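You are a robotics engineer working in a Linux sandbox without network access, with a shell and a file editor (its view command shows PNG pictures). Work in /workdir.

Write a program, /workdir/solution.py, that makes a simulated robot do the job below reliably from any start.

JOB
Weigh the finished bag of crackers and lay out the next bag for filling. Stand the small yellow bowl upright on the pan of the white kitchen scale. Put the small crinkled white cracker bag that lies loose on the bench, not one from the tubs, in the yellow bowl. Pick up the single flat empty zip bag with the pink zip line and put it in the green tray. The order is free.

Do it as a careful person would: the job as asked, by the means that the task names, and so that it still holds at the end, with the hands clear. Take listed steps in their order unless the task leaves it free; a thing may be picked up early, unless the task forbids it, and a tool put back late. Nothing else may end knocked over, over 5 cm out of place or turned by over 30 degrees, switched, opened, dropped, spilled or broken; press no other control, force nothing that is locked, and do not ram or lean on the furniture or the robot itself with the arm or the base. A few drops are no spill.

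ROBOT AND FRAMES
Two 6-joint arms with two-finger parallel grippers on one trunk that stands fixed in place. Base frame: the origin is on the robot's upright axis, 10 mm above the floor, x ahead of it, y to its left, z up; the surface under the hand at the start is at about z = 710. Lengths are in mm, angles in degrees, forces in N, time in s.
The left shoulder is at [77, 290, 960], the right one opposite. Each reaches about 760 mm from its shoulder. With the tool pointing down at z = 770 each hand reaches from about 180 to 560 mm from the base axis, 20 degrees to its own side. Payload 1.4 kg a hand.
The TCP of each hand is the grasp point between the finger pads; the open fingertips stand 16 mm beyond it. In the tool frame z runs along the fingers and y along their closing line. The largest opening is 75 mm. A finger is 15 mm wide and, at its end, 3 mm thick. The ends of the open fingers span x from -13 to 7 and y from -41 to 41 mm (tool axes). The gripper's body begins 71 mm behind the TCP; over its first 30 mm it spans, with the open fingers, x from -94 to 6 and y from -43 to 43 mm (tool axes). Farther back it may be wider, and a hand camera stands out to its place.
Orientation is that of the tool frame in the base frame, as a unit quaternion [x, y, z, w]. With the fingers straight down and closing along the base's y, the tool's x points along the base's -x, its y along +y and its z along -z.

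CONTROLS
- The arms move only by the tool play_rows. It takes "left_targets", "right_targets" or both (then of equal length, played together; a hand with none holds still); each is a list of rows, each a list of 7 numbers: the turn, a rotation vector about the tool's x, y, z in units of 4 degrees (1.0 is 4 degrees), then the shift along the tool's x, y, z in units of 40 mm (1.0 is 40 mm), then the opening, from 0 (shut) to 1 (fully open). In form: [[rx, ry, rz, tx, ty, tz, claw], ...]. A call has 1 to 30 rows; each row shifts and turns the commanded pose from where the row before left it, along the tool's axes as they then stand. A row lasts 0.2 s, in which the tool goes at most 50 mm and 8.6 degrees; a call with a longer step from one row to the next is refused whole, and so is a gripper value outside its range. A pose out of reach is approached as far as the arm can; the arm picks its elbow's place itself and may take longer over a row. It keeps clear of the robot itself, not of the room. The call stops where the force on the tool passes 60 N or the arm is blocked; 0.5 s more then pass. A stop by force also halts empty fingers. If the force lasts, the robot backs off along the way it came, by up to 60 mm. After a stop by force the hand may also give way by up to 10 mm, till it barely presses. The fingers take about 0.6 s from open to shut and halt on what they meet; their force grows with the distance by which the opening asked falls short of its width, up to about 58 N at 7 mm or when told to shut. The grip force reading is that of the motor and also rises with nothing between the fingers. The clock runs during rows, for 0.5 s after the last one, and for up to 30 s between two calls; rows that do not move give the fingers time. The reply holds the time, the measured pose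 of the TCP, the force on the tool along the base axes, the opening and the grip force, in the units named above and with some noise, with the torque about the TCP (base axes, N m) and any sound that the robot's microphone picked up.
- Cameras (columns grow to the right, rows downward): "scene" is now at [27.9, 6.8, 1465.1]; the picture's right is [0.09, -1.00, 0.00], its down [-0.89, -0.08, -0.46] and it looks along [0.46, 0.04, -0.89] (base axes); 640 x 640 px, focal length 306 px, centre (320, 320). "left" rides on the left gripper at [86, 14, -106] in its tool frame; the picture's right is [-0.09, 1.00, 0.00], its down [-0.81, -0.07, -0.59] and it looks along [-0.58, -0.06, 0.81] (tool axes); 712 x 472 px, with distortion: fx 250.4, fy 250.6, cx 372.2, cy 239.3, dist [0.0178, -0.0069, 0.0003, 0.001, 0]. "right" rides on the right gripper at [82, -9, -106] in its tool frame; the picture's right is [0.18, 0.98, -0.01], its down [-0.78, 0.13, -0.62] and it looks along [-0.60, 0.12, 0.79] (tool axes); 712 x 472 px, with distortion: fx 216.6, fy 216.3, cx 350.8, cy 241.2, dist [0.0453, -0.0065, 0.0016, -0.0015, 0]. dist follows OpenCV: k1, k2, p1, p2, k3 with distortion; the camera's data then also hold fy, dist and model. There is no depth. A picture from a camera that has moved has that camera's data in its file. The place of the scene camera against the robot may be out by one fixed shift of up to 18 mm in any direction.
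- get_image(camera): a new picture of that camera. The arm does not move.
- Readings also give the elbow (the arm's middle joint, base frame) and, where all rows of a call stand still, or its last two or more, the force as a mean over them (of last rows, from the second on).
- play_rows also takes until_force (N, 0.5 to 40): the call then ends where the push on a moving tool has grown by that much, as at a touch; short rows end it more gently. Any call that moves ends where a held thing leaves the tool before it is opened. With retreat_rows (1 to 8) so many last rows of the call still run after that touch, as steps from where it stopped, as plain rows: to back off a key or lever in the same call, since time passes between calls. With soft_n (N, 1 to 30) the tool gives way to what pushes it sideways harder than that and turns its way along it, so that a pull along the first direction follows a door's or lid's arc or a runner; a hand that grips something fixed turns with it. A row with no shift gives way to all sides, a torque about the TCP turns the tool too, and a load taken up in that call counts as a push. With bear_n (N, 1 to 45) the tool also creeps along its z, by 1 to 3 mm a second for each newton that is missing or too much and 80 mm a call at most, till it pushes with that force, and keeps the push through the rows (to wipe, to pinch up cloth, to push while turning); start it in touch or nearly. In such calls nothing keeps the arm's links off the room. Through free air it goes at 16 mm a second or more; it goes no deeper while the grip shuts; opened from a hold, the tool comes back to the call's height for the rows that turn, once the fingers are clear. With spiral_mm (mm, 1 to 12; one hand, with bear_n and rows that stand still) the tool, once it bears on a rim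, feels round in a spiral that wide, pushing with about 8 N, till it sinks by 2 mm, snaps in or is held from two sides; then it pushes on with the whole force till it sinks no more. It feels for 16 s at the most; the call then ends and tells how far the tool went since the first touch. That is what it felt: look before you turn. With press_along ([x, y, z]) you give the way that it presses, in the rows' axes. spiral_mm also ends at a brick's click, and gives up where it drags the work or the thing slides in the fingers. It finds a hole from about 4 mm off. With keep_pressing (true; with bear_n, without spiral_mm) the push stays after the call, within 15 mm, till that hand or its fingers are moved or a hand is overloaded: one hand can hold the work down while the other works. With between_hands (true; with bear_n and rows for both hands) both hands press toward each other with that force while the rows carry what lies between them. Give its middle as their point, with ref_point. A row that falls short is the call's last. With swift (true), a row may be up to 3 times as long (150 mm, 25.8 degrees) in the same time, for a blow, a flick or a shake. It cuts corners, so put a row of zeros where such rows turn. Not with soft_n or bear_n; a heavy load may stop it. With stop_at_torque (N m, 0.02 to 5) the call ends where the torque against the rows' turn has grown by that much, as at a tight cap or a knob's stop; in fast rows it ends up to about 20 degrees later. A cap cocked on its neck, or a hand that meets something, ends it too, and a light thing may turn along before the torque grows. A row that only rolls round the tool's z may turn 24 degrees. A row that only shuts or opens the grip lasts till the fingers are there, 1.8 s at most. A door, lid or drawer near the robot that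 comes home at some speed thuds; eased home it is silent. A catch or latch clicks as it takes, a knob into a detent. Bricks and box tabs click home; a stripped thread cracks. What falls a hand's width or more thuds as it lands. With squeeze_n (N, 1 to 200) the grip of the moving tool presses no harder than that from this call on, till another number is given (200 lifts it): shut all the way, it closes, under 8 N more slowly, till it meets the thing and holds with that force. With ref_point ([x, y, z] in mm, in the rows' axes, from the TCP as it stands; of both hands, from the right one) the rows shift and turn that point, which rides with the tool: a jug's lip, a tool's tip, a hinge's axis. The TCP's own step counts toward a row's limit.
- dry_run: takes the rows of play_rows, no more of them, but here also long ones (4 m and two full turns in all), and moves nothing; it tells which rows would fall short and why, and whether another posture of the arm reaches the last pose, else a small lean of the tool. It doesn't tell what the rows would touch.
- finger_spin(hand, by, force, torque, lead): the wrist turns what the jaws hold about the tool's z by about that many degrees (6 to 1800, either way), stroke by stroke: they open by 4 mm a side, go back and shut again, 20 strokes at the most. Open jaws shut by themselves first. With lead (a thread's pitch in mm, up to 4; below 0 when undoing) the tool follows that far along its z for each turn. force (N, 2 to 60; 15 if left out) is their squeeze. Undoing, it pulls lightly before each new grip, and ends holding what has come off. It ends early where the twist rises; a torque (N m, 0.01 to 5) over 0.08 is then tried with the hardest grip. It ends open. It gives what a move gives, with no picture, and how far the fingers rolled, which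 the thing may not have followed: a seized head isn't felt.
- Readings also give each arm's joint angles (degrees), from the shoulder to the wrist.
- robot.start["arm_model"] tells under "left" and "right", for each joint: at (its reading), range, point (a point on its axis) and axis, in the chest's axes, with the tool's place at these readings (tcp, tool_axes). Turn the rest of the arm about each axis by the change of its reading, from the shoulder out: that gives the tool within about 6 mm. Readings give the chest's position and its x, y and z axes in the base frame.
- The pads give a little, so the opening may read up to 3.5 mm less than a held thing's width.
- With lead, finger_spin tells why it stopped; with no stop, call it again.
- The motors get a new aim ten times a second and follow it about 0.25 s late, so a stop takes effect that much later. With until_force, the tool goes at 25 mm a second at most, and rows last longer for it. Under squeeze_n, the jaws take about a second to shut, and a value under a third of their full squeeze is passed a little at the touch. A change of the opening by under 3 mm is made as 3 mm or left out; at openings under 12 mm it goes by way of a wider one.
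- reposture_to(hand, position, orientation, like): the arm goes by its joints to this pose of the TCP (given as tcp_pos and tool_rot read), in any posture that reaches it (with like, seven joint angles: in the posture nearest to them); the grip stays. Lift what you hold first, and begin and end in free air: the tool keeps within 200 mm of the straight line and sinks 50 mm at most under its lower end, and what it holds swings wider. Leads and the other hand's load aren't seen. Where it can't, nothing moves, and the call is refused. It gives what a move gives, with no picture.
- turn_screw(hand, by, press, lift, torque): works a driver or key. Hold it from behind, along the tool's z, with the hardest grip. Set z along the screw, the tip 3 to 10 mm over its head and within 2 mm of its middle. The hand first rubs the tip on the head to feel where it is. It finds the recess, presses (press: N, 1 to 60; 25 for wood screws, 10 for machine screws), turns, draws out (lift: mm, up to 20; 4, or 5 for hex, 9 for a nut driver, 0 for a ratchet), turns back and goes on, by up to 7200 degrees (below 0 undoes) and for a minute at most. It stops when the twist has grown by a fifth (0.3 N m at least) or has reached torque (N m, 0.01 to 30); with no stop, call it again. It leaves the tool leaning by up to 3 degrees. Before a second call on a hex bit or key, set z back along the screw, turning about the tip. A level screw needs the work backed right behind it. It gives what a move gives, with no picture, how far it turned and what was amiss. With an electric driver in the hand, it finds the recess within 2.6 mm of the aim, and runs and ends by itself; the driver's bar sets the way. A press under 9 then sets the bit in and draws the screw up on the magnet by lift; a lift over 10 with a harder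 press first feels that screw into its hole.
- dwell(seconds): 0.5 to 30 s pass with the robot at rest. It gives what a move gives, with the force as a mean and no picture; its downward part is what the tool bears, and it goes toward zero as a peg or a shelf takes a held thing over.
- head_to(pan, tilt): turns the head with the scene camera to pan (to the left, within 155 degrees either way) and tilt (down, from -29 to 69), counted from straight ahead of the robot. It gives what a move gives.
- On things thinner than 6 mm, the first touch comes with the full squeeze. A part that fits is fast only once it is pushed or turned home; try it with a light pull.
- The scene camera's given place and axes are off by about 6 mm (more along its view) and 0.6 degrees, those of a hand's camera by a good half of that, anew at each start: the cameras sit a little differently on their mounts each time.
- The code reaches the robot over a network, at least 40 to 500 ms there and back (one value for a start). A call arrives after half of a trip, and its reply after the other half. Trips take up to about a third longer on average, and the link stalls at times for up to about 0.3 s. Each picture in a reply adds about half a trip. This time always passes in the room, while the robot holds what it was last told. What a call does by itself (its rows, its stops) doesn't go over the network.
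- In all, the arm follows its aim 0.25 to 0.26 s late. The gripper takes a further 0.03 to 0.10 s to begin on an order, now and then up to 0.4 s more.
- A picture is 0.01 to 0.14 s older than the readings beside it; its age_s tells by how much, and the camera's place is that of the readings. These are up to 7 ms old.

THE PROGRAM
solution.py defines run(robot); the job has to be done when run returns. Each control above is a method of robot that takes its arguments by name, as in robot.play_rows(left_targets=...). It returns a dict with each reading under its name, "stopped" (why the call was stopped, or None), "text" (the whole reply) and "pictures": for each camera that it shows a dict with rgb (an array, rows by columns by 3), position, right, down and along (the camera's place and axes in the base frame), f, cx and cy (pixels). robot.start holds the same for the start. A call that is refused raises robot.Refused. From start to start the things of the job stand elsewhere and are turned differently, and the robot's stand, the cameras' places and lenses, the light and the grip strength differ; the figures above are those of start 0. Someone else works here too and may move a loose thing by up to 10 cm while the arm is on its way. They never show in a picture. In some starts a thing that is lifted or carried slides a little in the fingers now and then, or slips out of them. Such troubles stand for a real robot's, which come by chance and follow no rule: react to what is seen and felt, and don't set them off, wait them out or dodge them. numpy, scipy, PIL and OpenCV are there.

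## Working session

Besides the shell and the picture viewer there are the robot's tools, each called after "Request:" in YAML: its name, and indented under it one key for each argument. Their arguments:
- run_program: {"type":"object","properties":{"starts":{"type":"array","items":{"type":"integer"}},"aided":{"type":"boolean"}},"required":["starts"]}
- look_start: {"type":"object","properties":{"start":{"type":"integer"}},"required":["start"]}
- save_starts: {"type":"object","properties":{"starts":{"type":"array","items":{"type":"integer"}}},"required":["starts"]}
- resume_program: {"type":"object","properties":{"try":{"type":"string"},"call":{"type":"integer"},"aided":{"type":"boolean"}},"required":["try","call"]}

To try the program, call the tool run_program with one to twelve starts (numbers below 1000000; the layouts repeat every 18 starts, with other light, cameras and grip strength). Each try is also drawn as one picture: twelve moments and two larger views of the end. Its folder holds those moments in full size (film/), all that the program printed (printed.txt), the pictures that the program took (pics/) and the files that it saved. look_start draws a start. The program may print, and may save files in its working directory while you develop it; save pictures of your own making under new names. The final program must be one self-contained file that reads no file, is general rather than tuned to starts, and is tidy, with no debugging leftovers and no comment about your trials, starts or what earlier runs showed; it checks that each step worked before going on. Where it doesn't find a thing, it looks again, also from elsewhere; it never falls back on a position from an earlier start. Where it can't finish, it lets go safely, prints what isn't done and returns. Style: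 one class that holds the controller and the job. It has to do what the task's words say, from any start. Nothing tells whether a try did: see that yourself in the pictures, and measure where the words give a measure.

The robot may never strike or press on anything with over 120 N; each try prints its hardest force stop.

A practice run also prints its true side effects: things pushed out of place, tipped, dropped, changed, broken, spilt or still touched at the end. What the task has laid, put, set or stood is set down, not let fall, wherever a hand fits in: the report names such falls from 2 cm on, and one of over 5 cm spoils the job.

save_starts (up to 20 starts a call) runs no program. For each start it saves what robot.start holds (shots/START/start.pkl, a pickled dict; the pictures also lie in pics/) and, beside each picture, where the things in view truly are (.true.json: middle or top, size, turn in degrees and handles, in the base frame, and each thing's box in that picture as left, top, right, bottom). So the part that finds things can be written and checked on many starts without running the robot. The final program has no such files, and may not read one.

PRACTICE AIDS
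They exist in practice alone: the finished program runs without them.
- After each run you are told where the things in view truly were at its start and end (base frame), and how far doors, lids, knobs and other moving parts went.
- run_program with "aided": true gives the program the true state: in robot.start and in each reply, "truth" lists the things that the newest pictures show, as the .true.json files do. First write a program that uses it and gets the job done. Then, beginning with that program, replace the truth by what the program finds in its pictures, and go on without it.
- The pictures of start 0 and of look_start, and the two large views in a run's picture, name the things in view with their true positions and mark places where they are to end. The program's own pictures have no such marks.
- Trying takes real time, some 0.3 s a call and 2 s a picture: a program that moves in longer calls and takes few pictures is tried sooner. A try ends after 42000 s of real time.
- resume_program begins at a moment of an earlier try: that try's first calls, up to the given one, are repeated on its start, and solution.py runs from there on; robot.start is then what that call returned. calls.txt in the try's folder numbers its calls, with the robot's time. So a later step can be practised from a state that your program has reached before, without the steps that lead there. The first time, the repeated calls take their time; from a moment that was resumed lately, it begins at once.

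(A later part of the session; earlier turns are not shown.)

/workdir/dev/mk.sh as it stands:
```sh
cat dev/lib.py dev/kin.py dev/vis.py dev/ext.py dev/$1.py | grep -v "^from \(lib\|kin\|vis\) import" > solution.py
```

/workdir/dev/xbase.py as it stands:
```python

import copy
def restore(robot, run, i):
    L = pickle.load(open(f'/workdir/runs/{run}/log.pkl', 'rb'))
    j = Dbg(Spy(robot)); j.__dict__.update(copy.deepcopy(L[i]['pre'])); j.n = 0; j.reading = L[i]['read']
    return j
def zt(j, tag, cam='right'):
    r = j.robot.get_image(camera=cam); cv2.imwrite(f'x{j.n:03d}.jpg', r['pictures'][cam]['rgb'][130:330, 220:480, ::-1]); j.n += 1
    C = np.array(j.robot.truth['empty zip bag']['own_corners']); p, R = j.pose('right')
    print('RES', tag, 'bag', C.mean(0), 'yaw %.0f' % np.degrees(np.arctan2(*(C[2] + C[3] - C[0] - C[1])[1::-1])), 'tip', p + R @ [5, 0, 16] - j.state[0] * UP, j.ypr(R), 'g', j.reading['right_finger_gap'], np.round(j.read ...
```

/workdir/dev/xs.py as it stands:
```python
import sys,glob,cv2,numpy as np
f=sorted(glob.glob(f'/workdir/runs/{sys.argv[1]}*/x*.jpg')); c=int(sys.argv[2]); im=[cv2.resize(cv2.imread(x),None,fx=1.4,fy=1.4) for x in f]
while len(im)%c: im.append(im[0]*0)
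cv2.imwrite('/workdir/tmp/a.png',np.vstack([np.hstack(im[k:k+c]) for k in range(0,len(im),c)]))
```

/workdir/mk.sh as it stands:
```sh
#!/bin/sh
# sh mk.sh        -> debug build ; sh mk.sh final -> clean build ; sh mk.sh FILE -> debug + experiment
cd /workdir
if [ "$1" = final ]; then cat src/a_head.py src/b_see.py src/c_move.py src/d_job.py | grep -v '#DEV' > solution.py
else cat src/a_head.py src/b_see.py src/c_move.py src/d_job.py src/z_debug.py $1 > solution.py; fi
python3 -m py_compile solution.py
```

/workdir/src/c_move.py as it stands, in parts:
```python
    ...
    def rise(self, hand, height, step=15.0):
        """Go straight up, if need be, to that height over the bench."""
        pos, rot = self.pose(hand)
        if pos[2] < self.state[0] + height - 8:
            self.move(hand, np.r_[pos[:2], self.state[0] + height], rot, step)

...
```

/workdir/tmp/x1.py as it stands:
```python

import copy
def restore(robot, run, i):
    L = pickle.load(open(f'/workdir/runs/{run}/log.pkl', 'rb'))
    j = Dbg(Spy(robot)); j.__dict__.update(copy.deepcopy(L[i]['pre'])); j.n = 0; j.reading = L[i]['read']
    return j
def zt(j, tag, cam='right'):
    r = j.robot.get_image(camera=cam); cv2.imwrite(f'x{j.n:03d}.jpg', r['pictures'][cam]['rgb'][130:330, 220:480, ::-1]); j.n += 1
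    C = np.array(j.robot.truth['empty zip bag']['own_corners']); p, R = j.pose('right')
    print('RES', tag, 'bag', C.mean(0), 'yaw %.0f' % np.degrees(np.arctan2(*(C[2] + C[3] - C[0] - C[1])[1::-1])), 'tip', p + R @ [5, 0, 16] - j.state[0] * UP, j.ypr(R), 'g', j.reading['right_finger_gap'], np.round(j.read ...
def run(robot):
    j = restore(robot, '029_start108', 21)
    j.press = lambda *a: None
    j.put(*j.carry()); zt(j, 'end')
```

View /workdir/tmp/a.png

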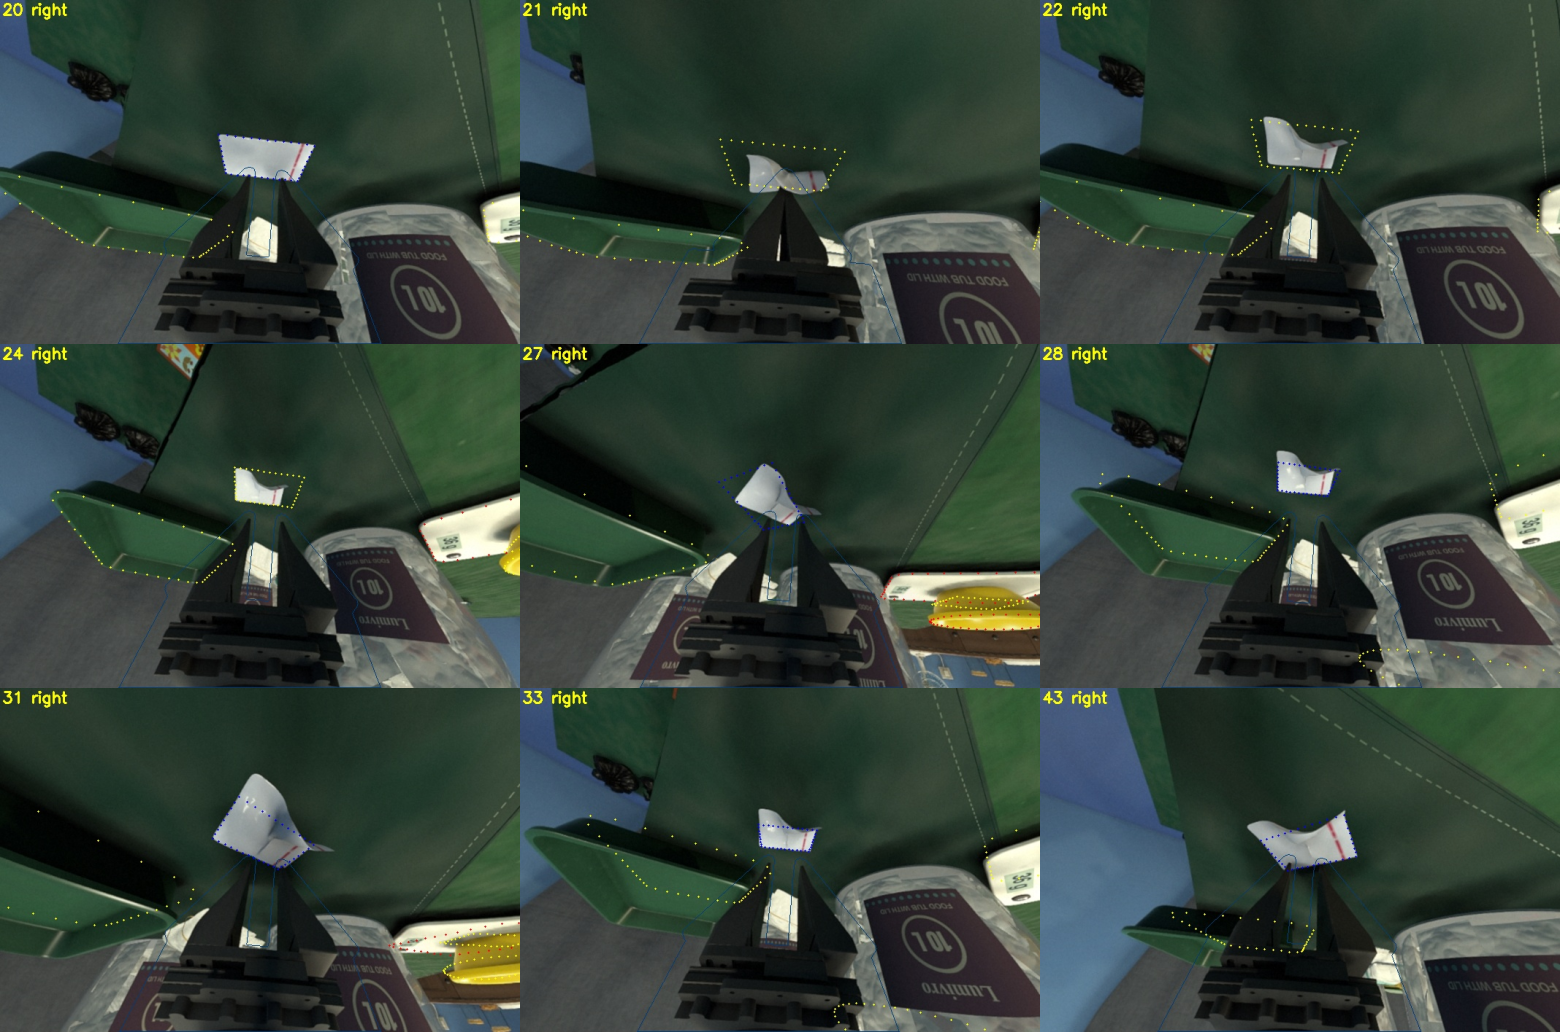

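```bash
cd /workdir && grep -n get_image runs/034_start2030/calls.txt | sed -n '24,28p'; grep -v '^  mv' runs/034_start2027/dbg.txt | sed -n '/PLAN zip/,$p' | cut -c1-130 | head -40; cat dev/xbase.py > tmp/x1.py && cat >> tmp/x1.py <<'E'
def run(robot):
    j = restore(robot, '034_start2030', 21)
    zt(j, 'pinched')
    for h in (28, 44, 70):
        j.rise('right', h, step=8); zt(j, 'up')
E
sh mk.sh tmp/x1.py
```

```text
85:85 135.3 s get_image
88:88 138.4 s get_image
95:95 153.0 s get_image
100:100 161.0 s get_image
104:104 169.3 s get_image
PLAN zip bag SLIDE right cost 1.9 off [-1.7  1.9 17.6] ypr [37. 26. -0.] loc [-48.  26.  -0.] {'be': 43, 'tr': 19} 5.4s
137 LOOK 21 right z719 e[-3.9 -9.9  2.2  1.   0.3 -0.8] bo(475,274,-89 h18 t0,-0) sc(486,271,-34) cr(463,257,-10) zi(520,-104,85)
140 LOOK 22 right z719 e[ -3.1 -10.9   1.3   1.1   0.3  -0.8] sc(486,271,-34) cr(471,261,0) zi(520,-104,85)
  press 3 0.0 [37. 26. -0.] [-21.7  67.9  -3.9] z 18.2 [36. 34.  3.] [4.7, -0.7, 6.6] g 0.0
159 LOOK 23 scene z719 e[1.4 5.2 1.6 0.3 0.3 0.2] bo(474,277,-94 h18 t0,0) tu(682,105,-90) sc(486,272,-34) tr(655,-275,-41) cr(478
PLAN zip bag right cost 4.3 off [ 0.   0.8 17.7] ypr [-7. 20. -0.] loc [-90.  20.  -0.] {'be': 56, 'tu': 47} 3.7s
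167 LOOK 24 right z719 e[-3.2 -8.2 -0.9  0.9  0.1 -1. ] sc(486,272,-34) zi(463,-51,83)
171 LOOK 25 right z719 e[-3.5 -7.2 -1.1  1.   0.2 -0.8] sc(486,272,-34) zi(463,-51,83)
  press 7 0 [-7. 20.  0.] [11.8  4.9 -6.4] z 16.3 [-7. 22. -1.] [-1.3, -0.1, 9.4] g 0.0
183 LOOK 26 right z719 e[-3.9 -7.7  2.1  2.   0.3 -0.8] zi(478,-33,89)
  fingers 28.0 28.0 0.1
191 LOOK 27 right z719 e[-3.4 -7.4  1.1  2.2  0.5 -0.8] zi(466,-40,85)
  press 9 0 [-6. 20.  2.] [11.8  8.7 -2.8] z 18.4 [-6. 22.  1.] [-4.6, -2.5, 12.7] g 0.0
210 LOOK 28 right z719 e[-4.4 -7.1  2.9  2.8  0.4 -0.9] zi(476,-44,83)
  fingers 28.0 28.0 0.1
218 LOOK 29 right z719 e[ -4.5 -10.    0.7   1.3   1.5  -0.7] sc(487,274,-33) zi(457,-59,85)
  press 11 0 [-5. 20.  0.] [14.6  5.6 -5.5] z 17.6 [-5. 23. -1.] [-5.1, -1.7, 13.6] g 0.0
231 LOOK 30 right z719 e[ -4.5 -10.    0.7   1.3   1.5  -0.7]
  fingers 28.0 28.0 0.1
239 LOOK 31 right z719 e[-5.1 -9.3  7.7 -0.1  0.7 -0.5] sc(487,274,-33) zi(454,-65,97)
  press 11 0 [ 7. 20.  0.] [ 6.6  1.  -1.5] z 24.5 [ 6. 22. -0.] [-4.0, -2.8, 14.0] g 0.0
254 LOOK 32 right z719 e[ -5.7 -10.9  13.5  -0.4   1.1  -0.7] sc(487,274,-33) zi(472,-50,110)
  fingers 28.0 28.0 0.0
263 LOOK 33 right z719 e[ -6.1 -11.4  13.7  -0.8   1.   -0.4] sc(487,274,-33) zi(455,-65,102)
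Stopped a step: the zip bag could not be pinched
272 LOOK 34 scene z719 e[1.  5.4 3.5 0.3 0.3 0.2] bo(474,278,-94 h18 t0,0) tu(682,105,-90) sc(486,272,-34) tr(655,-275,-41) cr(478
PLAN zip bag right cost 5.2 off [ 0.   0.8 17.7] ypr [ 9. 20.  0.] loc [-90.  20.  -0.] {'be': 56} 3.3s
279 LOOK 35 right z719 e[-14.5  -9.1  17.4  -0.7   1.2  -2.2] bo(478,283,-90 h18 t-0,-0) sc(486,272,-34) zi(445,-62,99)
284 LOOK 36 right z719 e[-19.5 -10.8  14.   -0.4   1.4  -2.3] bo(484,293,-92 h18 t-0,-0) sc(486,272,-34) zi(445,-62,100)
  press 7 0 [10. 20.  0.] [ 1.5 -4.8  0.1] z 31.0 [ 9. 22. -0.] [-2.0, -0.9, 10.5] g 0.0
298 LOOK 37 right z719 e[-18.9 -11.9  15.   -0.3   1.4  -2.6] bo(489,302,-91 h18 t0,-0) sc(486,272,-35) zi(465,-45,112)
  fingers 28.0 28.0 0.2
308 LOOK 38 right z719 e[-19.1 -12.   15.2  -0.9   1.2  -2.2] bo(485,297,-91 h18 t-0,-0) sc(486,272,-35) zi(445,-59,104)
  press 9 0 [13. 20.  2.] [ 2.   3.3 -0.3] z 32.0 [13. 22.  2.] [-1.8, -1.4, 11.5] g 1.6
328 LOOK 39 scene z719 e[1.6 5.1 3.3 0.3 0.4 0.2] bo(473,277,-94 h18 t0,0) tu(682,105,-90) sc(485,271,-34) tr(666,-286,-42) cr(478
328 LOOK 40 right z719 e[-17.6 -14.2  14.7  -0.9   1.5  -2.3] bo(483,295,-91 h18 t-0,-0) sc(485,271,-34)
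337 LOOK 41 scene z719 e[1.5 5.  3.5 0.3 0.4 0.3] bo(473,277,-94 h18 t0,0) tu(681,105,-90) sc(485,271,-34) cr(478,270,-10 h27 t0,0
337 LOOK 42 right z719 e[-17.4 -14.3  15.4  -0.2   1.   -1.9] sc(485,271,-34)
344 LOOK 43 scene z719 e[1.7 5.3 3.7 0.2 0.4 0.3] bo(473,277,-95 h18 t0,0) tu(681,105,-90) sc(485,271,-34) tr(656,-277,-41) cr(478
344 LOOK 44 right z719 e[-17.4 -14.4  15.4  -0.2   1.   -1.9]
```

Request:
resume_program:
  try: "034_start2030"
  call: 94
  aided: true

```text
start 2030: the program ran to its end; ended at 161 s after 10 calls; force stops 0; side effects: none; picture: runs/035_start2030/film.png
truly, at the start (base frame, mm): small yellow bowl middle [285.0, 122.0, 749.0], turned 92.0 degrees; kitchen scale pan top [476.0, 223.0, 743.0], turned 42.0 degrees; fresh cracker bag middle [412.0, -30.0, 735.0], turned -79.0 degrees; weighing bowl top [285.0, 122.0, 729.0], turned 92.0 degrees; empty zip bag middle [449.0, -155.0, 726.0], its own corners [[411.0, -197.0, 726.0], [472.0, -207.0, 726.0], [487.0, -116.0, 725.0], [426.0, -106.0, 725.0]], 100% lying open; green tray top [618.0, -393.0, 729.0], turned -33.0 degrees; mixed cracker bag middle [549.0, 99.0, 891.0], turned -124.0 degrees; mixed cracker bag middle [535.0, 24.0, 878.0], turned -87.0 degrees; mixed cracker bag middle [547.0, 81.0, 826.0], turned -131.0 degrees; mixed cracker bag middle [571.0, 39.0, 923.0], turned 107.0 degrees; mixed cracker bag middle [594.0, 62.0, 913.0], turned -138.0 degrees; kitchen scale middle [488.0, 209.0, 734.0], turned 42.0 degrees; mixed cracker bag middle [595.0, 102.0, 865.0], turned -126.0 degrees; mixed cracker bag middle [542.0, 10.0, 828.0], turned -71.0 degrees; mixed cracker bag middle [611.0, 130.0, 913.0], turned -157.0 degrees; mixed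 cracker bag middle [570.0, -32.0, 905.0], turned 13.0 degrees
truly, at the end (base frame, mm): small yellow bowl middle [477.0, 221.0, 767.0], turned 124.0 degrees; kitchen scale pan top [476.0, 223.0, 743.0], turned 42.0 degrees; fresh cracker bag middle [482.0, 217.0, 761.0]; weighing bowl top [477.0, 221.0, 747.0], turned 124.0 degrees; empty zip bag middle [446.0, -157.0, 729.0], its own corners [[408.0, -186.0, 729.0], [467.0, -199.0, 728.0], [482.0, -129.0, 725.0], [428.0, -117.0, 741.0]], 78% lying open; green tray top [618.0, -393.0, 729.0], turned -33.0 degrees; mixed cracker bag middle [559.0, -21.0, 774.0], turned -50.0 degrees; mixed cracker bag middle [579.0, -51.0, 865.0], turned 151.0 degrees; mixed cracker bag middle [542.0, 10.0, 828.0], turned -71.0 degrees; hanging edge of the table cloth middle [415.0, -301.0, 667.0], its own corners [[266.0, -142.0, 506.0], [572.0, -473.0, 679.0], [572.0, -473.0, 705.0], [257.0, -130.0, 705.0]], 37% lying open; mixed cracker bag middle [618.0, -54.0, 775.0], turned -7.0 degrees; mixed cracker bag middle [570.0, -32.0, 905.0], turned 13.0 degrees; mixed cracker bag middle [535.0, 24.0, 878.0], turned -87.0 degrees; mixed cracker bag middle [603.0, -9.0, 839.0], turned 35.0 degrees; banded zip bag bundle middle [670.0, -173.0, 757.0], turned -24.0 degrees; mixed cracker bag middle [649.0, -47.0, 820.0], turned -165.0 degrees
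truly, parts that move: kitchen scale tare button slides from 0 (shut) to 2 (open) mm: -0 at the start, -0 to -0 on the way, -0 at the end
RES pinched bag [ 459.  -153.2  735.5] yaw 75 tip [ 460.7 -152.8   -0.7] [-9. 22. -1.] g 0.0 [-3. -2. 10.] open 0.64 752.0
RES up bag [ 446.2 -158.   730.8] yaw 76 tip [ 455.2 -154.7    9.4] [-9. 21. -0.] g 0.0 [-1. -0. -2.] open 0.78 748.0
RES up bag [ 446.2 -157.8  730.8] yaw 76 tip [ 457.4 -153.6   27.1] [-9. 21. -0.] g 0.0 [ 1.  0. -2.] open 0.78 748.0
RES up bag [ 446.2 -157.8  730.8] yaw 76 tip [ 457.8 -153.6   53.6] [-9. 21. -0.] g 0.0 [-3. -1. -2.] open 0.78 748.0
```

```bash
cd /workdir && python3 dev/xs.py 035 4 && cp tmp/a.png tmp/b.png && python3 - <<'E'
import cv2,numpy as np
im=[cv2.resize(cv2.imread(f'/workdir/runs/034_start2027/v{i:03d}.jpg')[130:330,220:480],None,fx=1.4,fy=1.4) for i in (25,26,27,28,29,30,32,37)]
cv2.imwrite('/workdir/tmp/a.png',np.vstack([cv2.imread('/workdir/tmp/b.png'),np.hstack(im[:4]),np.hstack(im[4:])]))
E
```

```text
(no output)
```

View /workdir/tmp/a.png

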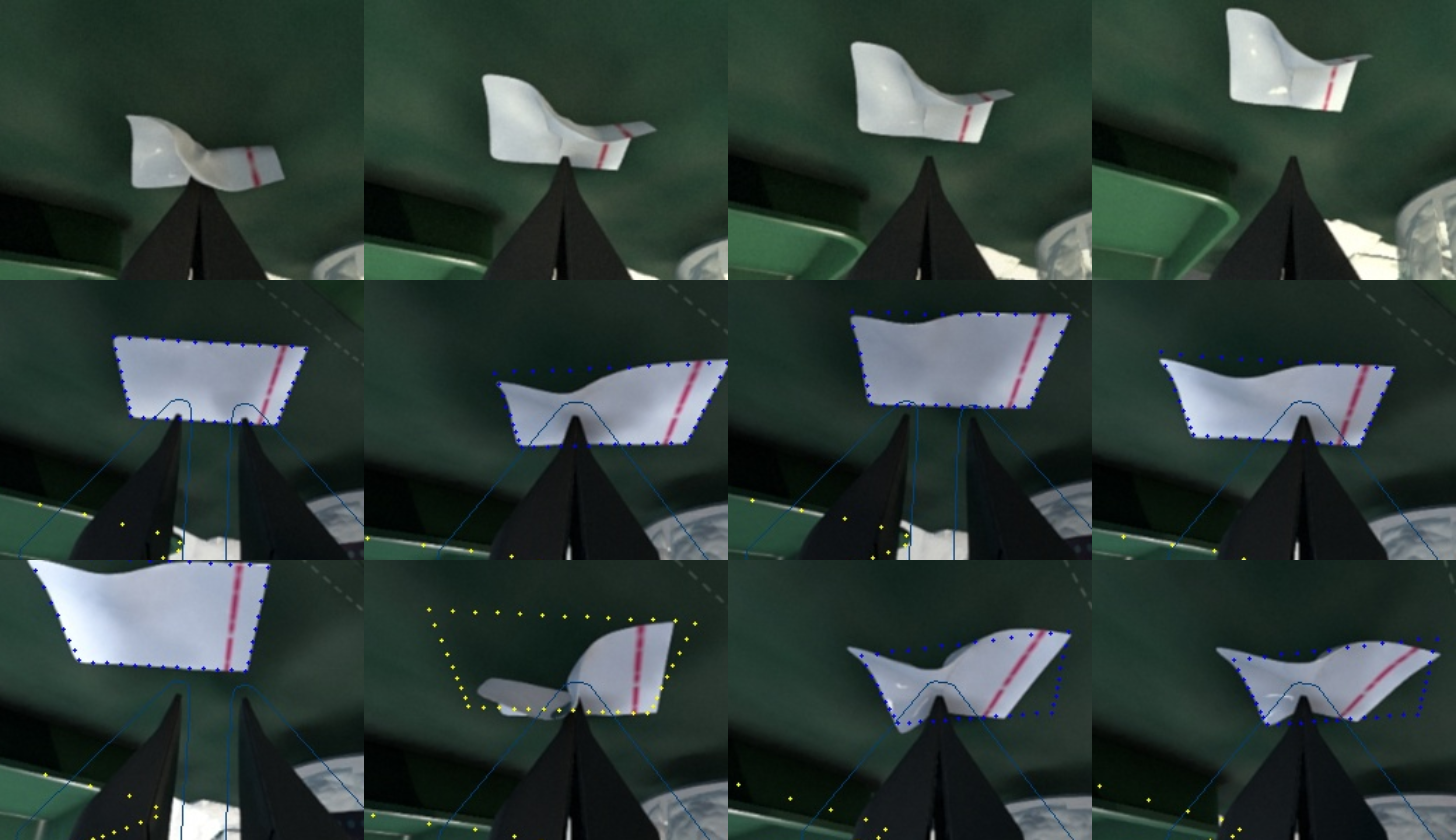

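```bash
cd /workdir && cat mk.sh && sh mk.sh && wc -l src/*.py && cat src/a_head.py
```

```text
#!/bin/sh
# sh mk.sh        -> debug build ; sh mk.sh final -> clean build ; sh mk.sh FILE -> debug + experiment
cd /workdir
if [ "$1" = final ]; then cat src/a_head.py src/b_see.py src/c_move.py src/d_job.py | grep -v '#DEV' > solution.py
else cat src/a_head.py src/b_see.py src/c_move.py src/d_job.py src/z_debug.py $1 > solution.py; fi
python3 -m py_compile solution.py
   84 src/a_head.py
  535 src/b_see.py
  302 src/c_move.py
  238 src/d_job.py
   64 src/z_debug.py
 1223 total
"""Weigh the finished bag of crackers and lay out the next zip bag.

The cameras keep a small map: the bench height, the pose and size of each thing, and the
error with which each camera's place is read. Every move is planned in that map, and the
job is a loop that looks at what is still undone and does the next step.
"""
from itertools import product
from types import SimpleNamespace

import cv2
import numpy as np
from scipy.ndimage import map_coordinates
from scipy.spatial.transform import Rotation

SIDES = {"left": 1, "right": -1}
UP = np.array([0.0, 0.0, 1.0])
PLATE = np.array([(42, 0, 895), (113, 405, 8)])  # middle and half size of the trunk's shoulder plate
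BOTH_REACH = np.array([400.0, 0.0])  # the middle of the room that both hands reach
FULL_GAP = 75.0
FINGERTIP = 16.0
# A finger's outline as its camera sees it: tool z, the x of its back, its thickness.
FINGER = np.array([(-50, -50, 20.3), (-36, -41, 14.6), (-18, -29.5, 6.5), (2, -16, 2.6), (12, -9, 0.7)])

# A thing is the solid between two level rounded rectangles (length along its x, length
# along its y, corner radius, height). The first is the outline by which it is found.
SHAPES = {
    "tub": ((266, 266, 133, 237), (200, 200, 100, 0)),
    "bowl": ((142, 142, 71, 46.5), (96, 96, 48, 0)),
    "tray": ((349, 249, 38, 44), (317, 217, 22, 0)),
    "scale": ((219, 169, 18, 16.5), (216, 166, 18, 4)),
    "cracker bag": ((92, 62, 1, 10), (50, 25, 5, 19)),
    "zip bag": ((92, 62, 1, 1), (90, 60, 1, 0)),
}
BAGS = ("cracker bag", "zip bag")
GOALS = {"cracker bag": "bowl", "bowl": "scale", "zip bag": "tray"}
FLOORS = {"bowl": 9.0, "scale": 18.0, "tray": 4.0}
PAN_OFFSET = 18.0

# The opening with which a thing is approached, and the one at which it is let go.
TAKE_GAP = {"cracker bag": 75.0, "bowl": 32.0, "zip bag": 28.0}
DROP_GAP = {"cracker bag": 64.0, "bowl": 32.0, "zip bag": 50.0}
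# The room that the hand must keep from a thing, and the room that it would like.
ROOM = {"trunk": (3, 25), "bench": (18, 40), "tub": (12, 45), "tray": (4, 22), "scale": (2, 8),
        "bowl": (-15, 10), "cracker bag": (-20, 3)}

# The part of the bench that is searched, as a grid seen from above.
CELL = 3.0
GRID = np.stack(np.mgrid[120:930:CELL, -660:560:CELL], axis=-1)
LOOKOUTS = (("right", 390, -150, 10), ("left", 370, 230, -10), ("right", 420, -320, -10))  # x, y, yaw
MOST_TRIES = 8
HOVER, CLOSE, SLIDE = 85.0, 28.0, 85.0
CARRY = {"cracker bag": 52.0, "bowl": 24.0, "zip bag": 84.0}
CRACKER_GAP = 44.0
LEAST_HOLD = 0.4  # shut fingers read less than this when they are empty
LEAST_SCORE = 0.27
BLOOM = 0.35  # pixels by which a bright thing's edge spreads


class Job:
    def __init__(self, robot):
        self.robot = robot
        self.reading = robot.start
        self.gap = {hand: FULL_GAP for hand in SIDES}
        self.mount = {hand: np.zeros(3) for hand in SIDES}
        self.load = None
        self.slid = set()
        self.tried = []
        self.known = set()
        self.handled = set()
        self.first_place = {}
        self.last_view = {}
        self.rough = {**dict.fromkeys(SHAPES, 0.3), "tub": 10.0, "tray": 3.0, "cracker bag": 0.7}
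        self.slot = {"bench": np.arange(1)}
        for name in ("scene", *SIDES, *SHAPES):
            used = sum(map(len, self.slot.values()))
            self.slot[name] = used + np.arange(8 if name in SHAPES else 6)
        self.state = np.zeros(sum(map(len, self.slot.values())))
        self.cov = np.eye(len(self.state))
        self.assume("bench", [715], [15])
        self.assume("scene", np.zeros(6), [10, 10, 10, 0.6, 0.6, 0.6])
        for name in SHAPES:
            size = self.slot[name][6:]
            self.cov[np.ix_(size, size)] = 1.5 ** 2 + 0.5 ** 2 * np.eye(2)
```

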